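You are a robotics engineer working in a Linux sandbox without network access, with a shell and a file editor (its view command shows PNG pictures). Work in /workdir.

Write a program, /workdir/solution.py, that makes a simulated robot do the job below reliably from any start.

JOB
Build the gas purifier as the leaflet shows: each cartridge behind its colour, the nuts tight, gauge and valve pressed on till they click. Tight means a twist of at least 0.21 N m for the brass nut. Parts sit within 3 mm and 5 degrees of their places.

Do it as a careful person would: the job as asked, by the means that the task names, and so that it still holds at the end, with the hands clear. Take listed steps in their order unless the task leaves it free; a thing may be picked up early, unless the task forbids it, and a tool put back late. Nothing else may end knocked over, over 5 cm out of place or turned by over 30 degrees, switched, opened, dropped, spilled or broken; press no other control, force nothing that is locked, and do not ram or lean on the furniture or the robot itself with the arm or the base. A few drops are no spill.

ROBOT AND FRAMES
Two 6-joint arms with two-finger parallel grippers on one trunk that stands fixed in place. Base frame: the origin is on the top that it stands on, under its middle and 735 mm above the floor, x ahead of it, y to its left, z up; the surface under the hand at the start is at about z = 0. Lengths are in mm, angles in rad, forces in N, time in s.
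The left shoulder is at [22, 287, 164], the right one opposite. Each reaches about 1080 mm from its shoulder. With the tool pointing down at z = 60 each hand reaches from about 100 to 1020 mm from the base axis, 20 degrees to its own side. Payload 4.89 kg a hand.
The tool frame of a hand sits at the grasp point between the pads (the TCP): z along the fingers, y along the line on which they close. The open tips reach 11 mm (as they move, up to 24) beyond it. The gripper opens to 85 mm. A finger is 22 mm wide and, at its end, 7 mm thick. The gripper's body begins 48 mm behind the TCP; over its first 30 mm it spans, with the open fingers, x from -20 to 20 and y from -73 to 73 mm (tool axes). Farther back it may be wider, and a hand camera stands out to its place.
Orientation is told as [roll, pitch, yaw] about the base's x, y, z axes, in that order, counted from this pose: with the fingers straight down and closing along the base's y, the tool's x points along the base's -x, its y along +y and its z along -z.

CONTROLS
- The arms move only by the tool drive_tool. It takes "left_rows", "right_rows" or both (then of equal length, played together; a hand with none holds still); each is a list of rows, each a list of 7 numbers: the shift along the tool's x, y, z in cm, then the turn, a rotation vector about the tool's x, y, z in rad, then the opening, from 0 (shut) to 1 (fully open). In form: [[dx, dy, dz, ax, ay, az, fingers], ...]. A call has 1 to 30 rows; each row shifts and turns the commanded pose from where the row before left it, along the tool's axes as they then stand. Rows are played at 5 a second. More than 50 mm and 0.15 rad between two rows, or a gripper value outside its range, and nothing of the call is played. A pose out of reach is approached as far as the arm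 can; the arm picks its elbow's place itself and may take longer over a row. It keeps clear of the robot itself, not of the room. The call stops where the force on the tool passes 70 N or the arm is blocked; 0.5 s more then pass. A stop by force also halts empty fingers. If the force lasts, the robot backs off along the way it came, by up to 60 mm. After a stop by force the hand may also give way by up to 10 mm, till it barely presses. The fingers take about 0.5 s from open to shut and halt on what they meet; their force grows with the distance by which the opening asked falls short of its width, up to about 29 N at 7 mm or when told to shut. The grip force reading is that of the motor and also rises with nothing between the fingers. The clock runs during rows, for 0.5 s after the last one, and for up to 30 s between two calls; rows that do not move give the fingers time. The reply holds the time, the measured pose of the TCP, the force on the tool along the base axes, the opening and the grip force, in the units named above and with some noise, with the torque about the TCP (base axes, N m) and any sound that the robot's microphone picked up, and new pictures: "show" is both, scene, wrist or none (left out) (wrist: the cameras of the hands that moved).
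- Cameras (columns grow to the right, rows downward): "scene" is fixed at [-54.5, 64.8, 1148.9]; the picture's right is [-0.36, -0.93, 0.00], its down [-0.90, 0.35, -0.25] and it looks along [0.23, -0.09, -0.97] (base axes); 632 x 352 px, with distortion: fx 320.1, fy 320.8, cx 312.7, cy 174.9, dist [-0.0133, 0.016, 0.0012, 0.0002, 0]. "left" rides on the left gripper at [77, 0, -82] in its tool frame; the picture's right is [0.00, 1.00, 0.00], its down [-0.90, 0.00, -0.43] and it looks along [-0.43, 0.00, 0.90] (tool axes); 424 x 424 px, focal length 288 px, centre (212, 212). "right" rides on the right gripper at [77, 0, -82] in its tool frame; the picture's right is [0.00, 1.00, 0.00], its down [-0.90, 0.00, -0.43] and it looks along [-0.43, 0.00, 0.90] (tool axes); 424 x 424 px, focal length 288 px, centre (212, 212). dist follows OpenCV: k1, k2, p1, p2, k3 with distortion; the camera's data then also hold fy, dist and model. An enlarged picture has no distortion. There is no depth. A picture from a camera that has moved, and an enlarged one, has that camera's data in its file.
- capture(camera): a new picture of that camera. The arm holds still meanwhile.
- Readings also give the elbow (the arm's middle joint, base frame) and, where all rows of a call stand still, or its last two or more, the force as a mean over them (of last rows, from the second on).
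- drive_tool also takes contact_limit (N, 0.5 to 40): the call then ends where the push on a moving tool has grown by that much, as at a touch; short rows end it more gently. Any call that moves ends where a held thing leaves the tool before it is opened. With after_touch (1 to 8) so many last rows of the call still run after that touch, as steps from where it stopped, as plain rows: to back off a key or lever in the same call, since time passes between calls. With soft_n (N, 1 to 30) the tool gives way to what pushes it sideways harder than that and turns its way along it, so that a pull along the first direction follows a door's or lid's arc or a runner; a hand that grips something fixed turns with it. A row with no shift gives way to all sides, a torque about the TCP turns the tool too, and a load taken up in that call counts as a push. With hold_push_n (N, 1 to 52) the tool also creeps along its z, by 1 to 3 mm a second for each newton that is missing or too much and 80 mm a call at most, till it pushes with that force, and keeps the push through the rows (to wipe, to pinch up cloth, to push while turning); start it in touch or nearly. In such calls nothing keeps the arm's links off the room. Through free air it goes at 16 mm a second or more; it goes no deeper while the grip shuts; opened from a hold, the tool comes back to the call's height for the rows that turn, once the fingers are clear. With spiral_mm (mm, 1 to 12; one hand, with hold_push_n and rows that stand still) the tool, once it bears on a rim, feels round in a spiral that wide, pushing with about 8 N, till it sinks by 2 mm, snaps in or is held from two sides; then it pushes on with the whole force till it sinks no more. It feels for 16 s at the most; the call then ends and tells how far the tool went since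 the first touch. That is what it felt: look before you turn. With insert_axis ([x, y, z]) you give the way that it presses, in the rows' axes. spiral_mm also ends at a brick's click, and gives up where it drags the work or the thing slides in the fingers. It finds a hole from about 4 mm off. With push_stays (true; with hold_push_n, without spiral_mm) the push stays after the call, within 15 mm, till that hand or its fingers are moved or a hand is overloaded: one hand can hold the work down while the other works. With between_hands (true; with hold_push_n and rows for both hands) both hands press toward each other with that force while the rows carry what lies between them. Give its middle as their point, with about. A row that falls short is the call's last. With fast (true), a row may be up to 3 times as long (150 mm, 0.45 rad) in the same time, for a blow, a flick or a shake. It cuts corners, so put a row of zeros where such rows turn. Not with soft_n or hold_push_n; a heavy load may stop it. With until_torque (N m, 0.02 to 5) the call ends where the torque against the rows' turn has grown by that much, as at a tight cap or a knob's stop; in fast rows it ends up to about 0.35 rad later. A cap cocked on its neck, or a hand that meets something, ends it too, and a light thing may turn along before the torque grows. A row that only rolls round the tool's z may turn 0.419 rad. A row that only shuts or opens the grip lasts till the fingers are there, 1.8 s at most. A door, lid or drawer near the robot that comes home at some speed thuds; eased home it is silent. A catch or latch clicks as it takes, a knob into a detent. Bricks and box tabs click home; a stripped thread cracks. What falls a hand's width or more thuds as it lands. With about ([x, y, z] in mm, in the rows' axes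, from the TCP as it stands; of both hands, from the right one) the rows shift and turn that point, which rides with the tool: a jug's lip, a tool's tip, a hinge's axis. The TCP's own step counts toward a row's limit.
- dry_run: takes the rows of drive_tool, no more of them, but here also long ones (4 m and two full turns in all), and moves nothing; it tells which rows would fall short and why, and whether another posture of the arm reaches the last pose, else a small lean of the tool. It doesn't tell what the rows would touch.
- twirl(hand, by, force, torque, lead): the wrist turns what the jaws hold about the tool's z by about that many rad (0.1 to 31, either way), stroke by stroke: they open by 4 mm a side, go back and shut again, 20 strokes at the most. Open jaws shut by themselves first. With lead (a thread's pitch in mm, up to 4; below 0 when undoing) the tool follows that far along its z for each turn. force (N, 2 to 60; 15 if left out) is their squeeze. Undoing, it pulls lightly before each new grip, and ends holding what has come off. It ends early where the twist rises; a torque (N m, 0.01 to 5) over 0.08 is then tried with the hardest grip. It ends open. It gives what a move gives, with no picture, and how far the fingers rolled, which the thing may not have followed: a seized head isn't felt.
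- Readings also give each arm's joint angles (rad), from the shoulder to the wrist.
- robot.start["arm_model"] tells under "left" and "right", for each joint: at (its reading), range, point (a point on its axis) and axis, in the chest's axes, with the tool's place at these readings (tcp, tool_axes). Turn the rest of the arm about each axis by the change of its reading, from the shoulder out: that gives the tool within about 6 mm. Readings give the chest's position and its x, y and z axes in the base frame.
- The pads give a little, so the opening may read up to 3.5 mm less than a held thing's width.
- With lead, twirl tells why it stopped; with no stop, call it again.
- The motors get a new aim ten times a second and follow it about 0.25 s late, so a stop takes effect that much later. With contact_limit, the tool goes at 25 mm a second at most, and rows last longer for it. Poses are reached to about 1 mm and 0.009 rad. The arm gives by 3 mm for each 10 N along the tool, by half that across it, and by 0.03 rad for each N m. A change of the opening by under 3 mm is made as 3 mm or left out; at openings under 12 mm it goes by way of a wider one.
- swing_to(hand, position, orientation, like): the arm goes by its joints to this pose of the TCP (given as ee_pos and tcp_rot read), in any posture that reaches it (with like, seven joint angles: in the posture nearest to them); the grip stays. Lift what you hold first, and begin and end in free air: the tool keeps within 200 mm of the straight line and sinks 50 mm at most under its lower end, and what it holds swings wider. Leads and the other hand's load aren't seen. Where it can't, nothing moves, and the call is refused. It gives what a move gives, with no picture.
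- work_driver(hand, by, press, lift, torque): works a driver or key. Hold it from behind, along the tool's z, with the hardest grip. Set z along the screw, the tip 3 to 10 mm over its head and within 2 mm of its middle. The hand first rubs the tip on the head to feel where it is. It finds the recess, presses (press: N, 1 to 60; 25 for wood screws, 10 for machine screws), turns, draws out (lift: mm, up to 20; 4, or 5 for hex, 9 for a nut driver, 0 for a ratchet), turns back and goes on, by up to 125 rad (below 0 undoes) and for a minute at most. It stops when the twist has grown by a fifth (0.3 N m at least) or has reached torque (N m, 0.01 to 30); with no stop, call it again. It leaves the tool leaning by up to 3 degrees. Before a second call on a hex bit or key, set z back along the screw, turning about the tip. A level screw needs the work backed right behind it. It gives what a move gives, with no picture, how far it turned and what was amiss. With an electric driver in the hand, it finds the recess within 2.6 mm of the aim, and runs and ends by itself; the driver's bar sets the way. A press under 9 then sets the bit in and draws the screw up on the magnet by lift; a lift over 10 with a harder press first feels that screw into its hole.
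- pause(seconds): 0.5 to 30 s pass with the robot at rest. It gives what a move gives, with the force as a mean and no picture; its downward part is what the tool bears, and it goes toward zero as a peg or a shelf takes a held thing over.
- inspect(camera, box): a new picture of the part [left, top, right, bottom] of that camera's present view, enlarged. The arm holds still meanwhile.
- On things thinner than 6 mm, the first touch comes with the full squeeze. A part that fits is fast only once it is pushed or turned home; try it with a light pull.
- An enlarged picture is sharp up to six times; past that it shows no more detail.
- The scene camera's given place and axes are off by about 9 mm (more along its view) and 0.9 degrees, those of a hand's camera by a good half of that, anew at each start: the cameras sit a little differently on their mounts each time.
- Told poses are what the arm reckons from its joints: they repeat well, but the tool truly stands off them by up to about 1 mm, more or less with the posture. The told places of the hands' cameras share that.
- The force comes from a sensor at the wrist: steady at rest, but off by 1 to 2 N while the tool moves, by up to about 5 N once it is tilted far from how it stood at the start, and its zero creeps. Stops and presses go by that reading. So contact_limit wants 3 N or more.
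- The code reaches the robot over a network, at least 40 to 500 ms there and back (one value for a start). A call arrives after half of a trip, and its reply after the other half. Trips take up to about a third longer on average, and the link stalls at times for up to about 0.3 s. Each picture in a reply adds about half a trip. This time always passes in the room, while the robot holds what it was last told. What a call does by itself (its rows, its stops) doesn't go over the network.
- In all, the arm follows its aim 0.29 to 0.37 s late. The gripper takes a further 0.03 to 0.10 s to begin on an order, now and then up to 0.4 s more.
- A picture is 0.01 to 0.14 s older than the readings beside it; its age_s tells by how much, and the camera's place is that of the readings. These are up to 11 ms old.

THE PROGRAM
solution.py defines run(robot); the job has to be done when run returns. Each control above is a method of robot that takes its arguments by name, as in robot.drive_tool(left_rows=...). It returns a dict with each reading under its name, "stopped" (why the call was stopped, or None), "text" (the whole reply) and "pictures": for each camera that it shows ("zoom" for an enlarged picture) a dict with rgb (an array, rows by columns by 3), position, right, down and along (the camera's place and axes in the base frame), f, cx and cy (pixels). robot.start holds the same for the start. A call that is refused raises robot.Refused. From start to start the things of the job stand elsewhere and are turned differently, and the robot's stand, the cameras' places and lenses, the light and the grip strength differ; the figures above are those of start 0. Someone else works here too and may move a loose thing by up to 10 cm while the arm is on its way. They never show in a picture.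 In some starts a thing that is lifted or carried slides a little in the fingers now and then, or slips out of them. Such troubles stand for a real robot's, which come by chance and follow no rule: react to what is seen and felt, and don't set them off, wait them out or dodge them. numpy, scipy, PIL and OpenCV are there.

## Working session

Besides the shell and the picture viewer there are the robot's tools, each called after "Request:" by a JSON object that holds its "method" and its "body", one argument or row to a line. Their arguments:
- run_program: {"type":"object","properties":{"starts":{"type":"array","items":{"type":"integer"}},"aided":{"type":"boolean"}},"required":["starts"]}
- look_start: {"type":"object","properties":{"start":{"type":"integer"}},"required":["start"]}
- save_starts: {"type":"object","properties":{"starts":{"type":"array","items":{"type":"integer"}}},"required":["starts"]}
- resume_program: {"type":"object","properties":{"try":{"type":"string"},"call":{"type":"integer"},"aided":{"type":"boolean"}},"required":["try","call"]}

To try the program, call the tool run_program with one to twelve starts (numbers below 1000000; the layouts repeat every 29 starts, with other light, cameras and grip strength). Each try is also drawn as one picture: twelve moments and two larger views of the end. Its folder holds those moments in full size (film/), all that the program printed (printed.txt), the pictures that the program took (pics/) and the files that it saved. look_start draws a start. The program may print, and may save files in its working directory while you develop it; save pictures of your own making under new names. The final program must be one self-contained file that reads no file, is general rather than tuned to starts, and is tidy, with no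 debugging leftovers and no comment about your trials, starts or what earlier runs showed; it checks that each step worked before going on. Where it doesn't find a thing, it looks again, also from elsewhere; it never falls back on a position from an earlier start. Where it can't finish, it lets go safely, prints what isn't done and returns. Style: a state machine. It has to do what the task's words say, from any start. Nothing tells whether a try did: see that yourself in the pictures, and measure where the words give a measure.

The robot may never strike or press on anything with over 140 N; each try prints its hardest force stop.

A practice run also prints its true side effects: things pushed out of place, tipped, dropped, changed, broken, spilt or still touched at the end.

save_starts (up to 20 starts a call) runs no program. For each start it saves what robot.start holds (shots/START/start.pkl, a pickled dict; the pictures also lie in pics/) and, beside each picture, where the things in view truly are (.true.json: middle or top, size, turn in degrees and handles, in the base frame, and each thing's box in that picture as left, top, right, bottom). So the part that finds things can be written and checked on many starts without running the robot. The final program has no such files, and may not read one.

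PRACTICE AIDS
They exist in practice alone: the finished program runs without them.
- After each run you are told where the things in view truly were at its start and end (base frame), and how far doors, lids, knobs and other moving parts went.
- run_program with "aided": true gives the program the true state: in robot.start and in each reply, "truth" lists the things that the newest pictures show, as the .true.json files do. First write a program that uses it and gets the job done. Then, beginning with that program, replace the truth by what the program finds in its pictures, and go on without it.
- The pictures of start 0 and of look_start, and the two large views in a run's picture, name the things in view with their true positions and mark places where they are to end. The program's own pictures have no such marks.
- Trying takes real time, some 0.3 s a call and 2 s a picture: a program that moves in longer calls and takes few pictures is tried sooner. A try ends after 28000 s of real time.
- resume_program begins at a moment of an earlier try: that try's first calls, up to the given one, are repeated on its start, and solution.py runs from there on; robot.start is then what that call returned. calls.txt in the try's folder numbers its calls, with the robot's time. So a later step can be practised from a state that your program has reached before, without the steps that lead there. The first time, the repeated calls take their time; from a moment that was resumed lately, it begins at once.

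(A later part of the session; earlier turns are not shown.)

```bash
cd /workdir; for s in 419 402 427; do echo == $s; grep -E "survey>|start_over|TROUBLE|examine>.*found" runs/048_start$s/log.txt | sed -E 's/\] (nut|lid|carbon|sleeve|oxygen|drying|valve|gauge)\[.* missing/] ... missing/' | cut -c1-230; tail -1 runs/048_start$s/log.txt; done; grep -B3 -A1 "falls short" runs/048_start427/log.txt | cut -c1-260 | head -24
```

```text
== 419
0 t0 s0 survey>CHOOSE cpu55 views 18 man [303.7, -69.1, 0.0] boards [([483.0, -102.0], 6.25), ([186.0, 51.0], 0.04)] ... missing ['oxygen cartridge', 'carbon cartridge', 'sleeve']
44 t103 s20 examine>EXAMINE cpu4 found sleeve[317.3, 285.6, 0.0] err [-0.7, 0.6, 0.0] tilt 0
150 t520 s61 examine>CHOOSE cpu3 found carbon[1005.8, 210.1, 15.0][0.999, 0.04, 0.0] err [656.8, 44.7, -27.0] tilt 0
167 t585 s67 start_over>SURVEY cpu0 
168 t595 s67 survey>CHOOSE cpu57 views 18 man [303.86, -68.77, 0.0] boards [([482.0, -100.0], 6.27)] ... missing ['brass nut']
212 t703 s87 examine>CHOOSE cpu12 found nut[224.1, -371.4, 0.0] err [1.1, -0.4, -0.5] tilt 0
385 t1018 s137 examine>CHOOSE cpu3 found sleeve[148.9, 18.4, 0.0] err [-0.1, 0.4, 0.0] tilt 0
rss 428 cpu 371
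== 402
0 t0 s0 survey>CHOOSE cpu52 views 18 man [303.2, -69.35, -0.0] boards [([472.0, -15.0], 6.22), ([186.0, 51.0], 0.04)] ... missing ['drying cartridge', 'carbon cartridge']
179 t684 s72 examine>CHOOSE cpu3 found carbon[1018.4, 547.2, 15.0][0.001, 1.0, 0.0] err [694.5, 303.2, -27.0] tilt 0
188 t715 s75 start_over>SURVEY cpu0 
189 t724 s75 survey>CHOOSE cpu44 views 18 man [303.17, -69.59, -0.0] boards [([472.0, -12.0], 6.22)] ... missing []
432 t1180 s148 examine>CHOOSE cpu5 found lid[-23.9, -195.1, 0.0] err [0.1, -0.1, -0.5] tilt 0
rss 416 cpu 401
== 427
0 t0 s0 survey>CHOOSE cpu59 views 17 man [304.72, 129.09, 0.0] boards [([494.0, 149.0], 0.08), ([186.0, 249.0], 0.04)] ... missing ['drying cartridge', 'carbon cartridge', 'sleeve']
88 t314 examine TROUBLE the right arm finds no free way
92 t328 search TROUBLE the right arm falls short of its aim
98 t336 search TROUBLE the right arm falls short of its aim
104 t343 search TROUBLE the right arm falls short of its aim
240 t933 s80 start_over>SURVEY cpu0 
241 t941 s80 survey>CHOOSE cpu56 views 17 man [304.81, 129.02, 0.0] boards [([493.0, 149.0], 0.07)] ... missing []
534 t1493 s168 examine>CHOOSE cpu6 found lid[280.9, -295.9, 0.0] err [0.9, 0.1, -0.5] tilt 0
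rss 423 cpu 472
     96 drive_tool 333.3  ['right hand out of reach, approached as far as the arm can: row 1 (row 1: the arm would meet the other arm; short by 23.0 mm and 0.017 rad)']
     97 drive_tool 334.6  ['right hand out of reach, approached as far as the arm can: row 1 (row 1: the arm would meet the other arm; short by 5.0 mm and 0.0 rad)']
     98 drive_tool 335.5  ['right hand out of reach, approached as far as the arm can: row 1 (row 1: the arm would meet the other arm; short by 23.0 mm and 0.017 rad)']
92 t328 search TROUBLE the right arm falls short of its aim
98 t336 s36 recover>CHOOSE cpu0 
--
     102 drive_tool 341.0  ['right hand out of reach, approached as far as the arm can: row 1 (row 1: the arm would meet the other arm; short by 23.0 mm and 0.017 rad)']
     103 drive_tool 342.2  ['right hand out of reach, approached as far as the arm can: row 1 (row 1: the arm would meet the other arm; short by 5.0 mm and 0.0 rad)']
     104 drive_tool 343.2  ['right hand out of reach, approached as far as the arm can: row 1 (row 1: the arm would meet the other arm; short by 23.0 mm and 0.017 rad)']
98 t336 search TROUBLE the right arm falls short of its aim
104 t343 s36 recover>CHOOSE cpu0 
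--
     108 drive_tool 348.5  ['right hand out of reach, approached as far as the arm can: row 1 (row 1: the arm would meet the other arm; short by 23.0 mm and 0.017 rad)']
     109 drive_tool 349.7  ['right hand out of reach, approached as far as the arm can: row 1 (row 1: the arm would meet the other arm; short by 5.0 mm and 0.0 rad)']
     110 drive_tool 350.7  ['right hand out of reach, approached as far as the arm can: row 1 (row 1: the arm would meet the other arm; short by 23.0 mm and 0.017 rad)']
104 t343 search TROUBLE the right arm falls short of its aim
110 t351 s36 recover>CHOOSE cpu0 
```

```bash
cd /workdir && rm -rf /tmp/src_bak_7; cp -r src /tmp/src_bak_7; cat src/*.py > solution.py && python3 -m py_compile solution.py && md5sum solution.py && grep -c -i -E "truth|pickle|LOG\(" solution.py
```

```text
78d0b9e5b7177cca86bc267bb6f15260  solution.py
0
```

Request:
{"method": "run_program", "body": {
  "starts": [430,431,432,433,434,435,436,437,438,439]
}}

```text
start 430: the program ran to its end; ended at 1371 s after 566 calls; force stops 0; side effects: none; picture: runs/049_start430/film.png
truly, at the start (base frame, mm): drying cartridge middle [179.0, 80.0, 42.0], turned -75.0 degrees; column sleeve middle [312.0, 190.0, 50.0], turned 31.0 degrees; column lid middle [355.0, -458.0, 11.0], turned -3.0 degrees; oxygen cartridge middle [92.0, 167.0, 42.0], turned -118.0 degrees; column sleeve middle [357.0, 1.0, 50.0], turned 102.0 degrees; column lid middle [328.0, -223.0, 11.0], turned 77.0 degrees; carbon cartridge middle [82.0, -179.0, 42.0], turned -103.0 degrees; column sleeve middle [245.0, -2.0, 50.0], turned -146.0 degrees; column lid middle [368.0, -328.0, 11.0], turned -84.0 degrees; brass nut middle [291.0, -395.0, 9.0], turned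 -121.0 degrees; brass nut middle [215.0, -424.0, 9.0], turned -99.0 degrees; brass nut middle [164.0, -522.0, 9.0], turned -79.0 degrees; pressure gauge middle [453.0, -387.0, 18.0], turned -91.0 degrees; relief valve middle [363.0, -528.0, 20.0], turned -111.0 degrees; purifier leaflet middle [531.0, -115.0, 133.0], turned -86.0 degrees
truly, at the end (base frame, mm): drying cartridge middle [254.0, -140.0, 80.0], turned -105.0 degrees; column sleeve middle [254.0, -140.0, 80.0], turned 15.0 degrees; column lid middle [254.0, -300.0, 133.0], turned 101.0 degrees; oxygen cartridge middle [255.0, -220.0, 80.0], turned -163.0 degrees; column sleeve middle [254.0, -301.0, 80.0], turned 117.0 degrees; column lid middle [255.0, -141.0, 133.0], turned 106.0 degrees; carbon cartridge middle [253.0, -300.0, 80.0], turned -164.0 degrees; column sleeve middle [254.0, -220.0, 80.0], turned -146.0 degrees; column lid middle [254.0, -220.0, 133.0], turned -54.0 degrees; brass nut middle [254.0, -140.0, 152.0], turned 43.0 degrees; brass nut middle [254.0, -300.0, 152.0], turned 145.0 degrees; brass nut middle [254.0, -220.0, 152.0], turned -35.0 degrees; pressure gauge middle [190.0, -180.0, 53.0], turned -15.0 degrees; relief valve middle [190.0, -260.0, 55.0], turned 68.0 degrees
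truly, parts that move: brown sample box right lid wing turns from 90 (shut) to 0 (open) degrees: 0 at the start, 0 to 0 on the way, 0 at the end; brown sample box lid flap turns from 90 (shut) to 0 (open) degrees: 0 at the start, 0 to 0 on the way, 0 at the end
grasp: the hand met something on its way to the lid
The purifier is built.

start 431: the program ran to its end; ended at 1378 s after 562 calls; force stops 0; side effects: none; picture: runs/049_start431/film.png
truly, at the start (base frame, mm): drying cartridge middle [345.0, 135.0, 42.0], turned -52.0 degrees; column sleeve middle [85.0, 175.0, 50.0], turned 69.0 degrees; column lid middle [118.0, -92.0, 11.0], turned 72.0 degrees; oxygen cartridge middle [324.0, 286.0, 42.0], turned 137.0 degrees; column sleeve middle [154.0, 8.0, 50.0], turned -149.0 degrees; column lid middle [46.0, -252.0, 11.0], turned -32.0 degrees; carbon cartridge middle [280.0, 209.0, 42.0], turned -105.0 degrees; column sleeve middle [156.0, 153.0, 50.0], turned 93.0 degrees; column lid middle [485.0, -452.0, 11.0], turned -31.0 degrees; brass nut middle [173.0, -236.0, 9.0], turned -63.0 degrees; brass nut middle [226.0, -321.0, 9.0], turned -139.0 degrees; brass nut middle [225.0, -423.0, 9.0], turned -122.0 degrees; pressure gauge middle [323.0, -327.0, 18.0], turned -70.0 degrees; relief valve middle [467.0, -320.0, 20.0], turned -71.0 degrees; purifier leaflet middle [566.0, -20.0, 133.0], turned -94.0 degrees
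truly, at the end (base frame, mm): drying cartridge middle [304.0, 10.0, 80.0], turned -68.0 degrees; column sleeve middle [303.0, -70.0, 80.0], turned 39.0 degrees; column lid middle [304.0, 10.0, 133.0], turned 41.0 degrees; oxygen cartridge middle [304.0, -70.0, 80.0], turned 106.0 degrees; column sleeve middle [305.0, -150.0, 80.0], turned -119.0 degrees; column lid middle [304.0, -70.0, 133.0], turned -32.0 degrees; carbon cartridge middle [304.0, -149.0, 80.0], turned -135.0 degrees; column sleeve middle [304.0, 9.0, 80.0], turned 122.0 degrees; column lid middle [304.0, -150.0, 133.0], turned 28.0 degrees; brass nut middle [304.0, -70.0, 152.0], turned -101.0 degrees; brass nut middle [304.0, -150.0, 152.0], turned 173.0 degrees; brass nut middle [304.0, 10.0, 152.0], turned -114.0 degrees; pressure gauge middle [240.0, -30.0, 53.0], turned -69.0 degrees; relief valve middle [240.0, -110.0, 55.0], turned -56.0 degrees
The purifier is built.

start 432: the program ran to its end; ended at 1314 s after 567 calls; force stops 0; side effects: none; picture: runs/049_start432/film.png
truly, at the start (base frame, mm): drying cartridge middle [171.0, 172.0, 42.0], turned 155.0 degrees; column sleeve middle [418.0, 221.0, 50.0], turned -92.0 degrees; column lid middle [455.0, -475.0, 11.0], turned 53.0 degrees; oxygen cartridge middle [241.0, 449.0, 42.0], turned -108.0 degrees; column sleeve middle [181.0, 71.0, 50.0], turned 118.0 degrees; column lid middle [410.0, -352.0, 11.0], turned 90.0 degrees; carbon cartridge middle [291.0, 192.0, 42.0], turned 166.0 degrees; column sleeve middle [413.0, 398.0, 50.0], turned -61.0 degrees; column lid middle [154.0, -186.0, 11.0], turned -102.0 degrees; brass nut middle [290.0, -206.0, 9.0], turned 17.0 degrees; brass nut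 middle [228.0, -281.0, 9.0], turned 92.0 degrees; brass nut middle [155.0, -337.0, 9.0], turned -123.0 degrees; pressure gauge middle [303.0, -264.0, 18.0], turned -82.0 degrees; relief valve middle [333.0, -371.0, 14.0], turned -101.0 degrees; purifier leaflet middle [577.0, -131.0, 133.0], turned -90.0 degrees
truly, at the end (base frame, mm): drying cartridge middle [304.0, 60.0, 80.0], turned 140.0 degrees; column sleeve middle [304.0, 59.0, 80.0], turned -93.0 degrees; column lid middle [304.0, -20.0, 133.0], turned 128.0 degrees; oxygen cartridge middle [303.0, -20.0, 80.0], turned -18.0 degrees; column sleeve middle [303.0, -20.0, 80.0], turned 118.0 degrees; column lid middle [305.0, 60.0, 133.0], turned 149.0 degrees; carbon cartridge middle [304.0, -101.0, 80.0], turned 136.0 degrees; column sleeve middle [304.0, -100.0, 80.0], turned 44.0 degrees; column lid middle [305.0, -100.0, 133.0], turned -87.0 degrees; brass nut middle [304.0, 60.0, 152.0], turned -59.0 degrees; brass nut middle [304.0, -100.0, 152.0], turned 58.0 degrees; brass nut middle [304.0, -20.0, 152.0], turned -42.0 degrees; pressure gauge middle [240.0, 20.0, 53.0], turned -82.0 degrees; relief valve middle [240.0, -60.0, 55.0], turned 151.0 degrees
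The purifier is built.

start 433: the program ran to its end; ended at 1719 s after 606 calls; force stops 0; side effects: none; picture: runs/049_start433/film.png
truly, at the start (base frame, mm): drying cartridge middle [230.0, 233.0, 42.0], turned -109.0 degrees; column sleeve middle [211.0, 402.0, 50.0], turned -21.0 degrees; column lid middle [401.0, -122.0, 11.0], turned -18.0 degrees; oxygen cartridge middle [347.0, 282.0, 42.0], turned -108.0 degrees; column sleeve middle [415.0, -5.0, 50.0], turned 168.0 degrees; column lid middle [226.0, -260.0, 11.0], turned -161.0 degrees; carbon cartridge middle [124.0, 69.0, 42.0], turned -56.0 degrees; column sleeve middle [364.0, 100.0, 50.0], turned -153.0 degrees; column lid middle [311.0, -489.0, 11.0], turned -108.0 degrees; brass nut middle [113.0, -219.0, 9.0], turned 18.0 degrees; brass nut middle [294.0, -275.0, 9.0], turned -75.0 degrees; brass nut middle [183.0, -359.0, 9.0], turned 55.0 degrees; pressure gauge middle [432.0, -311.0, 18.0], turned -74.0 degrees; relief valve middle [413.0, -389.0, 14.0], turned 176.0 degrees; purifier leaflet middle [583.0, 9.0, 133.0], turned -91.0 degrees
truly, at the end (base frame, mm): drying cartridge middle [304.0, 11.0, 80.0], turned -139.0 degrees; column sleeve middle [304.0, -149.0, 80.0], turned 99.0 degrees; column lid middle [305.0, 10.0, 133.0], turned -138.0 degrees; oxygen cartridge middle [305.0, -70.0, 80.0], turned -138.0 degrees; column sleeve middle [305.0, 10.0, 80.0], turned 168.0 degrees; column lid middle [303.0, -70.0, 133.0], turned -131.0 degrees; carbon cartridge middle [304.0, -151.0, 80.0], turned -79.0 degrees; column sleeve middle [303.0, -70.0, 80.0], turned -127.0 degrees; column lid middle [304.0, -150.0, 133.0], turned -3.0 degrees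; brass nut middle [304.0, -70.0, 152.0], turned -146.0 degrees; brass nut middle [304.0, 10.0, 152.0], turned -62.0 degrees; brass nut middle [304.0, -150.0, 152.0], turned -90.0 degrees; pressure gauge middle [240.0, -30.0, 53.0], turned -76.0 degrees; relief valve middle [240.0, -110.0, 55.0], turned -75.0 degrees
carry: the brass nut slipped out of the fingers
The purifier is built.

start 434: the program ran to its end; ended at 1349 s after 504 calls; force stops 0; side effects: none; picture: runs/049_start434/film.png
truly, at the start (base frame, mm): drying cartridge middle [327.0, 151.0, 42.0], turned 120.0 degrees; column sleeve middle [165.0, -178.0, 50.0], turned -88.0 degrees; column lid middle [191.0, -377.0, 11.0], turned 178.0 degrees; oxygen cartridge middle [290.0, 274.0, 42.0], turned -92.0 degrees; column sleeve middle [87.0, 183.0, 50.0], turned -6.0 degrees; column lid middle [108.0, -301.0, 11.0], turned -155.0 degrees; carbon cartridge middle [129.0, -43.0, 42.0], turned 41.0 degrees; column sleeve middle [152.0, 273.0, 50.0], turned 118.0 degrees; column lid middle [362.0, -553.0, 11.0], turned -60.0 degrees; brass nut middle [234.0, -317.0, 9.0], turned -101.0 degrees; brass nut middle [377.0, -296.0, 9.0], turned 42.0 degrees; brass nut middle [236.0, -485.0, 9.0], turned -115.0 degrees; pressure gauge middle [323.0, -359.0, 18.0], turned -63.0 degrees; relief valve middle [398.0, -435.0, 20.0], turned -90.0 degrees; purifier leaflet middle [578.0, -166.0, 133.0], turned -95.0 degrees
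truly, at the end (base frame, mm): drying cartridge middle [303.0, -40.0, 80.0], turned 121.0 degrees; column sleeve middle [305.0, -40.0, 80.0], turned -88.0 degrees; column lid middle [304.0, -120.0, 133.0], turned -153.0 degrees; oxygen cartridge middle [304.0, -120.0, 80.0], turned -62.0 degrees; column sleeve middle [305.0, -200.0, 80.0], turned -37.0 degrees; column lid middle [304.0, -200.0, 133.0], turned 9.0 degrees; carbon cartridge middle [304.0, -199.0, 80.0], turned -34.0 degrees; column sleeve middle [304.0, -121.0, 80.0], turned 58.0 degrees; column lid middle [304.0, -40.0, 133.0], turned 0.0 degrees; brass nut middle [304.0, -200.0, 152.0], turned -150.0 degrees; brass nut middle [304.0, -40.0, 152.0], turned 31.0 degrees; brass nut middle [304.0, -120.0, 152.0], turned -126.0 degrees; pressure gauge middle [240.0, -80.0, 53.0], turned -47.0 degrees; relief valve middle [241.0, -160.0, 55.0], turned -60.0 degrees
truly, parts that move: brown sample box lid flap turns from 90 (shut) to 0 (open) degrees: 0 at the start, 0 to 0 on the way, 0 at the end; brown sample box lid turns from 90 (shut) to 0 (open) degrees: 0 at the start, 0 to 0 on the way, 0 at the end
The purifier is built.

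start 435: the program ran to its end; ended at 1381 s after 573 calls; force stops 0; side effects: none; picture: runs/049_start435/film.png
truly, at the start (base frame, mm): drying cartridge middle [266.0, 184.0, 42.0], turned -132.0 degrees; column sleeve middle [516.0, 293.0, 50.0], turned 25.0 degrees; column lid middle [433.0, -536.0, 11.0], turned 67.0 degrees; oxygen cartridge middle [121.0, 237.0, 42.0], turned -73.0 degrees; column sleeve middle [77.0, 89.0, 50.0], turned -27.0 degrees; column lid middle [277.0, -545.0, 11.0], turned 103.0 degrees; carbon cartridge middle [182.0, 70.0, 42.0], turned -54.0 degrees; column sleeve middle [340.0, 82.0, 50.0], turned -40.0 degrees; column lid middle [49.0, -283.0, 11.0], turned -49.0 degrees; brass nut middle [144.0, -283.0, 9.0], turned -87.0 degrees; brass nut middle [237.0, -331.0, 9.0], turned 163.0 degrees; pressure gauge middle [410.0, -311.0, 18.0], turned 53.0 degrees; purifier leaflet middle [593.0, -102.0, 133.0], turned -90.0 degrees
truly, at the end (base frame, mm): drying cartridge middle [304.0, -40.0, 80.0], turned -146.0 degrees; column sleeve middle [304.0, -39.0, 80.0], turned 25.0 degrees; column lid middle [304.0, -120.0, 133.0], turned 157.0 degrees; oxygen cartridge middle [305.0, -120.0, 80.0], turned -163.0 degrees; column sleeve middle [304.0, -199.0, 80.0], turned -57.0 degrees; column lid middle [304.0, -200.0, 133.0], turned -167.0 degrees; carbon cartridge middle [304.0, -201.0, 80.0], turned -100.0 degrees; column sleeve middle [304.0, -121.0, 80.0], turned -24.0 degrees; column lid middle [304.0, -40.0, 133.0], turned -124.0 degrees; brass nut middle [304.0, -40.0, 152.0], turned -179.0 degrees; brass nut middle [304.0, -200.0, 152.0], turned 135.0 degrees; brass nut middle [304.0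, -120.0, 152.0], turned -125.0 degrees; pressure gauge middle [240.0, -80.0, 53.0], turned 53.0 degrees; relief valve middle [240.0, -160.0, 55.0], turned -92.0 degrees
truly, parts that move: brown sample box lid flap turns from 90 (shut) to 0 (open) degrees: 0 at the start, 0 to 0 on the way, 0 at the end; brown sample box lid turns from 90 (shut) to 0 (open) degrees: 0 at the start, 0 to 0 on the way, 0 at the end; brown sample box right lid wing turns from 90 (shut) to 0 (open) degrees: 0 at the start, 0 to 0 on the way, 0 at the end
The purifier is built.

start 436: the program ran to its end; ended at 1369 s after 544 calls; force stops 0; side effects: none; picture: runs/049_start436/film.png
truly, at the start (base frame, mm): column sleeve middle [405.0, -104.0, 50.0], turned -95.0 degrees; column lid middle [127.0, -64.0, 11.0], turned 28.0 degrees; oxygen cartridge middle [333.0, 501.0, 42.0], turned 77.0 degrees; column sleeve middle [525.0, 332.0, 50.0], turned -111.0 degrees; column lid middle [264.0, -376.0, 11.0], turned 81.0 degrees; carbon cartridge middle [353.0, 241.0, 42.0], turned -98.0 degrees; column sleeve middle [170.0, 199.0, 50.0], turned 58.0 degrees; column lid middle [142.0, -157.0, 11.0], turned 178.0 degrees; brass nut middle [270.0, -184.0, 9.0], turned 167.0 degrees; brass nut middle [301.0, -277.0, 9.0], turned -60.0 degrees; brass nut middle [156.0, -294.0, 9.0], turned -80.0 degrees; pressure gauge middle [334.0, -194.0, 18.0], turned -154.0 degrees; relief valve middle [461.0, -259.0, 14.0], turned 92.0 degrees; purifier leaflet middle [580.0, 5.0, 133.0], turned -88.0 degrees; strontium ball middle [580.0, 725.0, 27.0], turned 180.0 degrees; strontium ball middle [652.0, 725.0, 27.0], turned 180.0 degrees
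truly, at the end (base frame, mm): drying cartridge middle [304.0, 109.0, 80.0], turned -158.0 degrees; column sleeve middle [305.0, 110.0, 80.0], turned -65.0 degrees; column lid middle [304.0, 110.0, 133.0], turned -2.0 degrees; oxygen cartridge middle [303.0, 30.0, 80.0], turned -133.0 degrees; column sleeve middle [305.0, -50.0, 80.0], turned 144.0 degrees; column lid middle [304.0, -50.0, 133.0], turned 156.0 degrees; carbon cartridge middle [304.0, -51.0, 80.0], turned -164.0 degrees; column sleeve middle [304.0, 31.0, 80.0], turned 13.0 degrees; column lid middle [304.0, 30.0, 133.0], turned -168.0 degrees; brass nut middle [304.0, 30.0, 152.0], turned 145.0 degrees; brass nut middle [304.0, 110.0, 152.0], turned -59.0 degrees; brass nut middle [304.0, -50.0, 152.0], turned -140.0 degrees; pressure gauge middle [240.0, 70.0, 53.0], turned -169.0 degrees; relief valve middle [240.0, -10.0, 55.0], turned 135.0 degrees
The purifier is built.

start 437: the program ran to its end; ended at 1305 s after 532 calls; force stops 0; side effects: none; picture: runs/049_start437/film.png
truly, at the start (base frame, mm): drying cartridge middle [320.0, 140.0, 42.0], turned -15.0 degrees; column sleeve middle [416.0, 22.0, 50.0], turned -170.0 degrees; column lid middle [118.0, -39.0, 11.0], turned -177.0 degrees; oxygen cartridge middle [271.0, 270.0, 42.0], turned 89.0 degrees; column sleeve middle [163.0, 173.0, 50.0], turned 98.0 degrees; column lid middle [408.0, -58.0, 11.0], turned -157.0 degrees; carbon cartridge middle [174.0, 76.0, 42.0], turned -90.0 degrees; column sleeve middle [392.0, 252.0, 50.0], turned -53.0 degrees; column lid middle [342.0, -505.0, 11.0], turned 63.0 degrees; brass nut middle [348.0, -236.0, 9.0], turned -102.0 degrees; brass nut middle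 [266.0, -328.0, 9.0], turned 50.0 degrees; brass nut middle [312.0, -418.0, 9.0], turned -100.0 degrees; pressure gauge middle [411.0, -290.0, 18.0], turned -92.0 degrees; relief valve middle [378.0, -399.0, 20.0], turned -75.0 degrees; purifier leaflet middle [566.0, -138.0, 133.0], turned -91.0 degrees; pellet case middle [620.0, -470.0, 9.0], turned -8.0 degrees
truly, at the end (base frame, mm): drying cartridge middle [304.0, 10.0, 80.0], turned -15.0 degrees; column sleeve middle [304.0, -70.0, 80.0], turned -155.0 degrees; column lid middle [305.0, -150.0, 133.0], turned -148.0 degrees; oxygen cartridge middle [305.0, -70.0, 80.0], turned 120.0 degrees; column sleeve middle [305.0, -150.0, 80.0], turned 68.0 degrees; column lid middle [304.0, 10.0, 133.0], turned 79.0 degrees; carbon cartridge middle [304.0, -150.0, 80.0], turned -180.0 degrees; column sleeve middle [304.0, 10.0, 80.0], turned -68.0 degrees; column lid middle [304.0, -70.0, 133.0], turned 162.0 degrees; brass nut middle [304.0, 10.0, 152.0], turned 137.0 degrees; brass nut middle [304.0, -150.0, 152.0], turned 47.0 degrees; brass nut middle [304.0, -70.0, 152.0], turned -120.0 degrees; pressure gauge middle [240.0, -30.0, 53.0], turned -92.0 degrees; relief valve middle [241.0, -110.0, 55.0], turned -45.0 degrees
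carry: the lid slipped out of the fingers
The purifier is built.

start 438: the program ran to its end; ended at 1328 s after 491 calls; force stops 0; side effects: none; picture: runs/049_start438/film.png
truly, at the start (base frame, mm): drying cartridge middle [350.0, 291.0, 42.0], turned -44.0 degrees; column sleeve middle [146.0, -48.0, 50.0], turned 124.0 degrees; column lid middle [397.0, -125.0, 11.0], turned 170.0 degrees; oxygen cartridge middle [293.0, 318.0, 42.0], turned -102.0 degrees; column sleeve middle [369.0, 179.0, 50.0], turned 75.0 degrees; column lid middle [118.0, -129.0, 11.0], turned -88.0 degrees; carbon cartridge middle [157.0, 122.0, 42.0], turned 64.0 degrees; column sleeve middle [347.0, 383.0, 50.0], turned -7.0 degrees; column lid middle [57.0, -256.0, 11.0], turned 90.0 degrees; brass nut middle [223.0, -219.0, 9.0], turned -105.0 degrees; brass nut middle [339.0, -193.0, 9.0], turned -86.0 degrees; brass nut middle [325.0, -340.0, 9.0], turned -72.0 degrees; pressure gauge middle [317.0, -256.0, 18.0], turned -68.0 degrees; relief valve middle [399.0, -266.0, 20.0], turned -111.0 degrees; purifier leaflet middle [568.0, -131.0, 133.0], turned -83.0 degrees; pellet case middle [620.0, -420.0, 9.0], turned -8.0 degrees
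truly, at the end (base frame, mm): drying cartridge middle [304.0, 59.0, 80.0], turned -58.0 degrees; column sleeve middle [304.0, 60.0, 80.0], turned 154.0 degrees; column lid middle [304.0, -19.0, 133.0], turned 65.0 degrees; oxygen cartridge middle [303.0, -20.0, 80.0], turned -73.0 degrees; column sleeve middle [304.0, -20.0, 80.0], turned 91.0 degrees; column lid middle [304.0, 60.0, 133.0], turned -92.0 degrees; carbon cartridge middle [305.0, -100.0, 80.0], turned 34.0 degrees; column sleeve middle [304.0, -99.0, 80.0], turned -21.0 degrees; column lid middle [304.0, -100.0, 133.0], turned 60.0 degrees; brass nut middle [304.0, 60.0, 152.0], turned -123.0 degrees; brass nut middle [304.0, -100.0, 152.0], turned 148.0 degrees; brass nut middle [304.0, -20.0, 152.0], turned -124.0 degrees; pressure gauge middle [240.0, 20.0, 53.0], turned -68.0 degrees; relief valve middle [240.0, -60.0, 55.0], turned -113.0 degrees
The purifier is built.

start 439: the program ran to its end; ended at 1555 s after 568 calls; force stops 0; side effects: none; picture: runs/049_start439/film.png
truly, at the start (base frame, mm): drying cartridge middle [307.0, 149.0, 42.0], turned -67.0 degrees; column sleeve middle [117.0, 79.0, 50.0], turned -109.0 degrees; column lid middle [398.0, -154.0, 11.0], turned -141.0 degrees; oxygen cartridge middle [167.0, 179.0, 42.0], turned 77.0 degrees; column sleeve middle [409.0, 72.0, 50.0], turned 20.0 degrees; column lid middle [346.0, -389.0, 11.0], turned -162.0 degrees; carbon cartridge middle [216.0, 122.0, 42.0], turned -128.0 degrees; column sleeve middle [501.0, 99.0, 50.0], turned -157.0 degrees; column lid middle [425.0, -452.0, 11.0], turned 4.0 degrees; brass nut middle [197.0, -293.0, 9.0], turned -120.0 degrees; brass nut middle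 [113.0, -270.0, 9.0], turned -85.0 degrees; brass nut middle [195.0, -467.0, 9.0], turned -138.0 degrees; pressure gauge middle [399.0, -300.0, 18.0], turned -106.0 degrees; relief valve middle [256.0, -325.0, 20.0], turned -96.0 degrees; purifier leaflet middle [565.0, -181.0, 133.0], turned -93.0 degrees
truly, at the end (base frame, mm): drying cartridge middle [304.0, -41.0, 80.0], turned -82.0 degrees; column sleeve middle [304.0, -41.0, 80.0], turned -139.0 degrees; column lid middle [304.0, -200.0, 133.0], turned 115.0 degrees; oxygen cartridge middle [304.0, -120.0, 80.0], turned 106.0 degrees; column sleeve middle [304.0, -119.0, 80.0], turned 35.0 degrees; column lid middle [304.0, -40.0, 133.0], turned -118.0 degrees; carbon cartridge middle [303.0, -200.0, 80.0], turned 157.0 degrees; column sleeve middle [304.0, -200.0, 80.0], turned -172.0 degrees; column lid middle [304.0, -120.0, 133.0], turned 94.0 degrees; brass nut middle [304.0, -200.0, 152.0], turned 82.0 degrees; brass nut middle [304.0, -120.0, 152.0], turned 131.0 degrees; brass nut middle [304.0, -40.0, 152.0], turned -120.0 degrees; pressure gauge middle [240.0, -80.0, 53.0], turned -106.0 degrees; relief valve middle [240.0, -160.0, 55.0], turned -111.0 degrees
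The purifier is built.
```

Request:
{"method": "run_program", "body": {
  "starts": [440,441,442,443,444,445,446,447,448]
}}

```text
start 440: the program ran to its end; ended at 1446 s after 648 calls; force stops 0; side effects: none; picture: runs/050_start440/film.png
truly, at the start (base frame, mm): drying cartridge middle [187.0, 90.0, 42.0], turned 63.0 degrees; column sleeve middle [439.0, 57.0, 50.0], turned -168.0 degrees; column lid middle [322.0, -414.0, 11.0], turned 16.0 degrees; oxygen cartridge middle [282.0, 256.0, 42.0], turned 107.0 degrees; column sleeve middle [401.0, 180.0, 50.0], turned -8.0 degrees; column lid middle [427.0, -40.0, 11.0], turned 121.0 degrees; carbon cartridge middle [286.0, 137.0, 42.0], turned -70.0 degrees; column sleeve middle [160.0, 287.0, 50.0], turned 17.0 degrees; column lid middle [192.0, -342.0, 11.0], turned 12.0 degrees; brass nut middle [339.0, -300.0, 9.0], turned -84.0 degrees; brass nut middle [192.0, -257.0, 9.0], turned -63.0 degrees; pressure gauge middle [447.0, -254.0, 18.0], turned 165.0 degrees; relief valve middle [507.0, -271.0, 20.0], turned -64.0 degrees; purifier leaflet middle [605.0, -21.0, 133.0], turned -91.0 degrees; pellet case middle [620.0, -470.0, 9.0], turned -8.0 degrees
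truly, at the end (base frame, mm): drying cartridge middle [305.0, 10.0, 80.0], turned 49.0 degrees; column sleeve middle [304.0, -151.0, 80.0], turned 130.0 degrees; column lid middle [304.0, -150.0, 133.0], turned 91.0 degrees; oxygen cartridge middle [303.0, -70.0, 80.0], turned 77.0 degrees; column sleeve middle [305.0, 10.0, 80.0], turned -53.0 degrees; column lid middle [304.0, 9.0, 133.0], turned 106.0 degrees; carbon cartridge middle [305.0, -150.0, 80.0], turned -101.0 degrees; column sleeve middle [304.0, -70.0, 80.0], turned -26.0 degrees; column lid middle [304.0, -71.0, 133.0], turned 41.0 degrees; brass nut middle [304.0, 10.0, 152.0], turned -87.0 degrees; brass nut middle [304.0, -150.0, 152.0], turned -104.0 degrees; brass nut middle [304.0, -70.0, 152.0], turned -155.0 degrees; pressure gauge middle [240.0, -30.0, 53.0], turned 169.0 degrees; relief valve middle [240.0, -110.0, 55.0], turned -109.0 degrees
truly, parts that move: brown sample box lid flap turns from 90 (shut) to 0 (open) degrees: 0 at the start, 0 to 0 on the way, 0 at the end
grasp: the sleeve slipped out of the fingers
carry: the sleeve has shifted in the fingers
carry: the sleeve slipped out of the fingers
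grasp: the sleeve slipped out of the fingers
The purifier is built.

start 441: the program ran to its end; ended at 1442 s after 499 calls; force stops 0; side effects: none; picture: runs/050_start441/film.png
truly, at the start (base frame, mm): drying cartridge middle [151.0, 267.0, 42.0], turned -96.0 degrees; column sleeve middle [371.0, 319.0, 50.0], turned -22.0 degrees; column lid middle [63.0, -252.0, 11.0], turned -112.0 degrees; oxygen cartridge middle [241.0, 327.0, 42.0], turned 130.0 degrees; column sleeve middle [237.0, 516.0, 50.0], turned 111.0 degrees; column lid middle [416.0, -29.0, 11.0], turned 155.0 degrees; carbon cartridge middle [175.0, 139.0, 42.0], turned -72.0 degrees; column sleeve middle [413.0, 172.0, 50.0], turned -126.0 degrees; brass nut middle [335.0, -158.0, 9.0], turned 129.0 degrees; brass nut middle [129.0, -134.0, 9.0], turned -93.0 degrees; brass nut middle [170.0, -216.0, 9.0], turned -62.0 degrees; pressure gauge middle [395.0, -192.0, 18.0], turned -87.0 degrees; relief valve middle [468.0, -226.0, 20.0], turned -109.0 degrees; purifier leaflet middle [591.0, 42.0, 133.0], turned -90.0 degrees
truly, at the end (base frame, mm): drying cartridge middle [305.0, 110.0, 80.0], turned -171.0 degrees; column sleeve middle [304.0, 110.0, 80.0], turned -37.0 degrees; column lid middle [304.0, -50.0, 133.0], turned -128.0 degrees; oxygen cartridge middle [304.0, 31.0, 80.0], turned 100.0 degrees; column sleeve middle [303.0, -49.0, 80.0], turned 96.0 degrees; column lid middle [304.0, 110.0, 133.0], turned -29.0 degrees; carbon cartridge middle [304.0, -49.0, 80.0], turned -117.0 degrees; column sleeve middle [304.0, 30.0, 80.0], turned -111.0 degrees; column lid middle [303.0, 30.0, 133.0], turned 84.0 degrees; brass nut middle [304.0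, 110.0, 152.0], turned 20.0 degrees; brass nut middle [304.0, 30.0, 152.0], turned -157.0 degrees; brass nut middle [304.0, -50.0, 152.0], turned -98.0 degrees; pressure gauge middle [240.0, 70.0, 53.0], turned -101.0 degrees; relief valve middle [240.0, -10.0, 55.0], turned -110.0 degrees
The purifier is built.

start 442: the program ran to its end; ended at 1349 s after 554 calls; force stops 0; side effects: none; picture: runs/050_start442/film.png
truly, at the start (base frame, mm): drying cartridge middle [357.0, 244.0, 42.0], turned -52.0 degrees; column sleeve middle [185.0, -126.0, 50.0], turned -37.0 degrees; column lid middle [314.0, -439.0, 11.0], turned 116.0 degrees; oxygen cartridge middle [224.0, 259.0, 42.0], turned 30.0 degrees; column sleeve middle [164.0, 90.0, 50.0], turned 41.0 degrees; column lid middle [304.0, -352.0, 11.0], turned -53.0 degrees; carbon cartridge middle [255.0, 84.0, 42.0], turned -5.0 degrees; column sleeve middle [412.0, 168.0, 50.0], turned -9.0 degrees; column lid middle [394.0, -192.0, 11.0], turned 101.0 degrees; brass nut middle [171.0, -262.0, 9.0], turned -15.0 degrees; brass nut middle [238.0, -344.0, 9.0], turned -99.0 degrees; brass nut middle [149.0, -313.0, 9.0], turned -98.0 degrees; pressure gauge middle [361.0, -274.0, 18.0], turned 167.0 degrees; relief valve middle [472.0, -359.0, 14.0], turned 45.0 degrees; purifier leaflet middle [578.0, -81.0, 133.0], turned -89.0 degrees
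truly, at the end (base frame, mm): drying cartridge middle [304.0, 10.0, 80.0], turned -82.0 degrees; column sleeve middle [303.0, 10.0, 80.0], turned -37.0 degrees; column lid middle [304.0, 10.0, 133.0], turned -169.0 degrees; oxygen cartridge middle [304.0, -71.0, 80.0], turned 0.0 degrees; column sleeve middle [304.0, -70.0, 80.0], turned 40.0 degrees; column lid middle [304.0, -70.0, 133.0], turned 7.0 degrees; carbon cartridge middle [305.0, -150.0, 80.0], turned 40.0 degrees; column sleeve middle [304.0, -150.0, 80.0], turned -9.0 degrees; column lid middle [304.0, -150.0, 133.0], turned 131.0 degrees; brass nut middle [304.0, 10.0, 152.0], turned -65.0 degrees; brass nut middle [304.0, -150.0, 152.0], turned -144.0 degrees; brass nut middle [304.0, -70.0, 152.0], turned -161.0 degrees; pressure gauge middle [240.0, -30.0, 53.0], turned -178.0 degrees; relief valve middle [241.0, -110.0, 55.0], turned 149.0 degrees
The purifier is built.

start 443: the program ran to its end; ended at 2000 s after 780 calls; force stops 0; side effects: none; picture: runs/050_start443/film.png
truly, at the start (base frame, mm): drying cartridge middle [268.0, 171.0, 42.0], turned 11.0 degrees; column sleeve middle [343.0, 70.0, 50.0], turned 79.0 degrees; column lid middle [525.0, -289.0, 11.0], turned -87.0 degrees; oxygen cartridge middle [228.0, 268.0, 42.0], turned -104.0 degrees; column sleeve middle [113.0, 93.0, 50.0], turned 37.0 degrees; column lid middle [135.0, -72.0, 11.0], turned -47.0 degrees; carbon cartridge middle [172.0, 4.0, 42.0], turned 89.0 degrees; column sleeve middle [269.0, 350.0, 50.0], turned -52.0 degrees; column lid middle [169.0, -552.0, 11.0], turned -139.0 degrees; brass nut middle [252.0, -345.0, 9.0], turned -54.0 degrees; brass nut middle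 [380.0, -327.0, 9.0], turned 76.0 degrees; pressure gauge middle [420.0, -267.0, 18.0], turned 48.0 degrees; relief valve middle [373.0, -429.0, 20.0], turned -100.0 degrees; purifier leaflet middle [573.0, 10.0, 133.0], turned -86.0 degrees; pellet case middle [620.0, -520.0, 9.0], turned -8.0 degrees; brown sample box lid flap middle [704.0, -570.0, 2.0], turned to 0.0 degrees (shut 90.0, open 0.0)
truly, at the end (base frame, mm): drying cartridge middle [304.0, -40.0, 80.0], turned -5.0 degrees; column sleeve middle [304.0, -200.0, 80.0], turned 94.0 degrees; column lid middle [304.0, -120.0, 133.0], turned -57.0 degrees; oxygen cartridge middle [304.0, -121.0, 80.0], turned -149.0 degrees; column sleeve middle [303.0, -120.0, 80.0], turned 22.0 degrees; column lid middle [304.0, -40.0, 133.0], turned -93.0 degrees; carbon cartridge middle [304.0, -200.0, 80.0], turned 74.0 degrees; column sleeve middle [304.0, -41.0, 80.0], turned -67.0 degrees; column lid middle [304.0, -200.0, 133.0], turned -34.0 degrees; brass nut middle [304.0, -200.0, 152.0], turned 111.0 degrees; brass nut middle [304.0, -120.0, 152.0], turned -78.0 degrees; brass nut middle [304.0, -40.0, 152.0], turned 47.0 degrees; pressure gauge middle [240.0, -80.0, 53.0], turned 33.0 degrees; relief valve middle [240.0, -160.0, 55.0], turned -67.0 degrees
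truly, parts that move: brown sample box lid flap turns from 90 (shut) to 0 (open) degrees: 0 at the start, 0 to 0 on the way, 0 at the end; brown sample box right lid wing turns from 90 (shut) to 0 (open) degrees: 0 at the start, 0 to 0 on the way, 0 at the end; brown sample box right back ear turns from 90 (shut) to 0 (open) degrees: 0 at the start, 0 to 0 on the way, 0 at the end; brown sample box lid turns from 90 (shut) to 0 (open) degrees: 0 at the start, 0 to 0 on the way, 0 at the end; brown sample box left lid wing turns from 90 (shut) to 0 (open) degrees: 0 at the start, 0 to 0 on the way, 0 at the end
search: the right arm falls short of its aim
search: the right arm falls short of its aim
search: the right arm falls short of its aim
search: the right arm falls short of its aim
search: the right arm falls short of its aim
The purifier is built.

start 444: the program ran to its end; ended at 1376 s after 566 calls; force stops 0; side effects: none; picture: runs/050_start444/film.png
truly, at the start (base frame, mm): drying cartridge middle [192.0, 35.0, 42.0], turned -58.0 degrees; column sleeve middle [73.0, -92.0, 50.0], turned -179.0 degrees; column lid middle [168.0, -34.0, 11.0], turned -21.0 degrees; oxygen cartridge middle [312.0, 265.0, 42.0], turned 56.0 degrees; column sleeve middle [306.0, 90.0, 50.0], turned 54.0 degrees; column lid middle [501.0, -409.0, 11.0], turned -128.0 degrees; carbon cartridge middle [216.0, 96.0, 42.0], turned -83.0 degrees; column sleeve middle [400.0, 26.0, 50.0], turned -168.0 degrees; column lid middle [378.0, -219.0, 11.0], turned -140.0 degrees; brass nut middle [118.0, -222.0, 9.0], turned -62.0 degrees; brass nut middle [239.0, -390.0, 9.0], turned -118.0 degrees; brass nut middle [289.0, -478.0, 9.0], turned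 -125.0 degrees; pressure gauge middle [311.0, -342.0, 18.0], turned -122.0 degrees; relief valve middle [322.0, -409.0, 14.0], turned 163.0 degrees; purifier leaflet middle [575.0, -93.0, 133.0], turned -99.0 degrees; pellet case middle [620.0, -520.0, 9.0], turned -8.0 degrees
truly, at the end (base frame, mm): drying cartridge middle [304.0, -40.0, 80.0], turned -73.0 degrees; column sleeve middle [303.0, -40.0, 80.0], turned 151.0 degrees; column lid middle [304.0, -39.0, 133.0], turned -7.0 degrees; oxygen cartridge middle [305.0, -120.0, 80.0], turned 66.0 degrees; column sleeve middle [304.0, -119.0, 80.0], turned 55.0 degrees; column lid middle [304.0, -119.0, 133.0], turned -53.0 degrees; carbon cartridge middle [304.0, -201.0, 80.0], turned -158.0 degrees; column sleeve middle [304.0, -201.0, 80.0], turned -168.0 degrees; column lid middle [304.0, -201.0, 133.0], turned -65.0 degrees; brass nut middle [304.0, -120.0, 152.0], turned 144.0 degrees; brass nut middle [304.0, -40.0, 152.0], turned 65.0 degrees; brass nut middle [304.0, -200.0, 152.0], turned -89.0 degrees; pressure gauge middle [240.0, -80.0, 53.0], turned -62.0 degrees; relief valve middle [240.0, -160.0, 55.0], turned -171.0 degrees
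truly, parts that move: brown sample box lid flap turns from 90 (shut) to 0 (open) degrees: 0 at the start, 0 to 0 on the way, 0 at the end
The purifier is built.

start 445: the program ran to its end; ended at 1418 s after 563 calls; force stops 0; side effects: none; picture: runs/050_start445/film.png
truly, at the start (base frame, mm): drying cartridge middle [167.0, 219.0, 42.0], turned -122.0 degrees; column sleeve middle [125.0, -114.0, 50.0], turned 137.0 degrees; column lid middle [435.0, -414.0, 11.0], turned 16.0 degrees; oxygen cartridge middle [297.0, 309.0, 42.0], turned -59.0 degrees; column sleeve middle [99.0, 100.0, 50.0], turned -67.0 degrees; column lid middle [324.0, -424.0, 11.0], turned -139.0 degrees; carbon cartridge middle [111.0, 17.0, 42.0], turned -61.0 degrees; column sleeve middle [416.0, 336.0, 50.0], turned 165.0 degrees; column lid middle [45.0, -246.0, 11.0], turned 20.0 degrees; brass nut middle [142.0, -230.0, 9.0], turned 163.0 degrees; brass nut middle [272.0, -331.0, 9.0], turned -79.0 degrees; brass nut middle [206.0, -335.0, 9.0], turned -156.0 degrees; pressure gauge middle [484.0, -274.0, 18.0], turned -136.0 degrees; relief valve middle [342.0, -347.0, 20.0], turned -56.0 degrees; purifier leaflet middle [546.0, 39.0, 133.0], turned -101.0 degrees; pellet case middle [620.0, -470.0, 9.0], turned -8.0 degrees
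truly, at the end (base frame, mm): drying cartridge middle [304.0, 10.0, 80.0], turned 163.0 degrees; column sleeve middle [304.0, 9.0, 80.0], turned 122.0 degrees; column lid middle [303.0, -70.0, 133.0], turned 16.0 degrees; oxygen cartridge middle [304.0, -69.0, 80.0], turned -89.0 degrees; column sleeve middle [304.0, -150.0, 80.0], turned -96.0 degrees; column lid middle [304.0, -150.0, 133.0], turned -124.0 degrees; carbon cartridge middle [304.0, -150.0, 80.0], turned -1.0 degrees; column sleeve middle [304.0, -69.0, 80.0], turned 166.0 degrees; column lid middle [303.0, 10.0, 133.0], turned -107.0 degrees; brass nut middle [304.0, 10.0, 152.0], turned 69.0 degrees; brass nut middle [304.0, -150.0, 152.0], turned -96.0 degrees; brass nut middle [304.0, -70.0, 152.0], turned -142.0 degrees; pressure gauge middle [240.0, -30.0, 53.0], turned -136.0 degrees; relief valve middle [240.0, -110.0, 55.0], turned -42.0 degrees
carry: the lid slipped out of the fingers
The purifier is built.

start 446: the program ran to its end; ended at 1534 s after 587 calls; force stops 0; side effects: none; picture: runs/050_start446/film.png
truly, at the start (base frame, mm): drying cartridge middle [103.0, 243.0, 42.0], turned -104.0 degrees; column sleeve middle [404.0, 115.0, 50.0], turned 167.0 degrees; column lid middle [323.0, -276.0, 11.0], turned 107.0 degrees; oxygen cartridge middle [334.0, 333.0, 42.0], turned -126.0 degrees; column sleeve middle [442.0, 321.0, 50.0], turned -90.0 degrees; column lid middle [157.0, -304.0, 11.0], turned -78.0 degrees; carbon cartridge middle [357.0, 229.0, 42.0], turned 18.0 degrees; column sleeve middle [132.0, 62.0, 50.0], turned 117.0 degrees; column lid middle [194.0, -456.0, 11.0], turned 122.0 degrees; brass nut middle [195.0, -140.0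, 9.0], turned -53.0 degrees; brass nut middle [191.0, -207.0, 9.0], turned -98.0 degrees; brass nut middle [230.0, -318.0, 9.0], turned -105.0 degrees; pressure gauge middle [313.0, -195.0, 18.0], turned 12.0 degrees; relief valve middle [397.0, -152.0, 20.0], turned -126.0 degrees; pellet case middle [620.0, -370.0, 9.0], turned -8.0 degrees; purifier leaflet middle [585.0, -9.0, 133.0], turned -92.0 degrees
truly, at the end (base frame, mm): drying cartridge middle [304.0, 109.0, 80.0], turned -164.0 degrees; column sleeve middle [304.0, 29.0, 80.0], turned -178.0 degrees; column lid middle [304.0, -50.0, 134.0], turned 107.0 degrees; oxygen cartridge middle [304.0, 29.0, 80.0], turned -141.0 degrees; column sleeve middle [304.0, 109.0, 80.0], turned -90.0 degrees; column lid middle [304.0, 30.0, 133.0], turned -93.0 degrees; carbon cartridge middle [305.0, -50.0, 80.0], turned 18.0 degrees; column sleeve middle [305.0, -50.0, 80.0], turned 173.0 degrees; column lid middle [304.0, 110.0, 133.0], turned 179.0 degrees; brass nut middle [304.0, 110.0, 152.0], turned -91.0 degrees; brass nut middle [304.0, 30.0, 152.0], turned -130.0 degrees; pressure gauge middle [313.0, -195.0, 18.0], turned 12.0 degrees; relief valve middle [397.0, -152.0, 20.0], turned -126.0 degrees
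carry: the sleeve slipped out of the fingers
grasp: the sleeve slipped out of the fingers
grasp: the brass nut slipped out of the fingers
grasp: the brass nut slipped out of the fingers
Not done: brass nut, relief valve, gauge.

start 447: the program ran to its end; ended at 1294 s after 539 calls; force stops 0; side effects: none; picture: runs/050_start447/film.png
truly, at the start (base frame, mm): drying cartridge middle [122.0, 209.0, 42.0], turned -53.0 degrees; column sleeve middle [186.0, -26.0, 50.0], turned 102.0 degrees; column lid middle [75.0, -118.0, 11.0], turned -104.0 degrees; oxygen cartridge middle [251.0, 311.0, 42.0], turned -51.0 degrees; column sleeve middle [319.0, 307.0, 50.0], turned 172.0 degrees; column lid middle [288.0, -502.0, 11.0], turned 80.0 degrees; carbon cartridge middle [298.0, 189.0, 42.0], turned -143.0 degrees; column sleeve middle [100.0, 133.0, 50.0], turned -160.0 degrees; column lid middle [409.0, -70.0, 11.0], turned -76.0 degrees; brass nut middle [218.0, -255.0, 9.0], turned -31.0 degrees; brass nut middle [181.0, -372.0, 9.0], turned -94.0 degrees; brass nut middle [299.0, -413.0, 9.0], turned 41.0 degrees; pressure gauge middle [312.0, -259.0, 18.0], turned -53.0 degrees; relief valve middle [379.0, -338.0, 20.0], turned -68.0 degrees; purifier leaflet middle [583.0, -62.0, 133.0], turned -84.0 degrees
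truly, at the end (base frame, mm): drying cartridge middle [304.0, 10.0, 80.0], turned -113.0 degrees; column sleeve middle [304.0, -71.0, 80.0], turned 102.0 degrees; column lid middle [304.0, 10.0, 133.0], turned -149.0 degrees; oxygen cartridge middle [305.0, -70.0, 80.0], turned -21.0 degrees; column sleeve middle [304.0, 10.0, 80.0], turned 158.0 degrees; column lid middle [304.0, -151.0, 133.0], turned -175.0 degrees; carbon cartridge middle [304.0, -151.0, 80.0], turned -172.0 degrees; column sleeve middle [303.0, -151.0, 80.0], turned 170.0 degrees; column lid middle [304.0, -70.0, 133.0], turned -167.0 degrees; brass nut middle [304.0, -150.0, 152.0], turned -99.0 degrees; brass nut middle [304.0, 10.0, 152.0], turned 30.0 degrees; brass nut middle [304.0, -70.0, 152.0], turned 59.0 degrees; pressure gauge middle [240.0, -30.0, 53.0], turned -143.0 degrees; relief valve middle [240.0, -110.0, 55.0], turned -53.0 degrees
The purifier is built.

start 448: the program ran to its end; ended at 1537 s after 579 calls; force stops 0; side effects: none; picture: runs/050_start448/film.png
truly, at the start (base frame, mm): drying cartridge middle [391.0, 167.0, 42.0], turned -35.0 degrees; column sleeve middle [186.0, -168.0, 50.0], turned -21.0 degrees; oxygen cartridge middle [222.0, 253.0, 42.0], turned 70.0 degrees; column sleeve middle [149.0, 18.0, 50.0], turned -119.0 degrees; column lid middle [408.0, -187.0, 11.0], turned 107.0 degrees; carbon cartridge middle [215.0, 104.0, 42.0], turned 64.0 degrees; column sleeve middle [318.0, 285.0, 50.0], turned -19.0 degrees; column lid middle [203.0, -299.0, 11.0], turned -116.0 degrees; brass nut middle [305.0, -302.0, 9.0], turned 60.0 degrees; brass nut middle [111.0, -286.0, 9.0], turned -70.0 degrees; pressure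 gauge middle [407.0, -302.0, 18.0], turned -56.0 degrees; relief valve middle [286.0, -377.0, 20.0], turned -105.0 degrees; wafer case middle [620.0, -590.0, 9.0], turned 6.0 degrees; pellet case middle [620.0, -470.0, 9.0], turned -8.0 degrees; purifier leaflet middle [576.0, -109.0, 133.0], turned -91.0 degrees
truly, at the end (base frame, mm): drying cartridge middle [303.0, 10.0, 80.0], turned -35.0 degrees; column sleeve middle [304.0, 9.0, 80.0], turned -6.0 degrees; column lid middle [304.0, -150.0, 133.0], turned 3.0 degrees; oxygen cartridge middle [304.0, -70.0, 80.0], turned 86.0 degrees; column sleeve middle [304.0, -150.0, 80.0], turned -89.0 degrees; column lid middle [304.0, 10.0, 133.0], turned 123.0 degrees; carbon cartridge middle [304.0, -150.0, 80.0], turned 18.0 degrees; column sleeve middle [304.0, -70.0, 80.0], turned -19.0 degrees; column lid middle [304.0, -70.0, 133.0], turned -57.0 degrees; brass nut middle [304.0, 10.0, 152.0], turned 25.0 degrees; brass nut middle [304.0, -70.0, 152.0], turned -167.0 degrees; brass nut middle [304.0, -150.0, 152.0], turned -108.0 degrees; pressure gauge middle [240.0, -30.0, 53.0], turned -59.0 degrees; relief valve middle [240.0, -110.0, 55.0], turned -90.0 degrees
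truly, parts that move: brown sample box lid flap turns from 90 (shut) to 0 (open) degrees: 0 at the start, 0 to 0 on the way, 0 at the end
The purifier is built.
```

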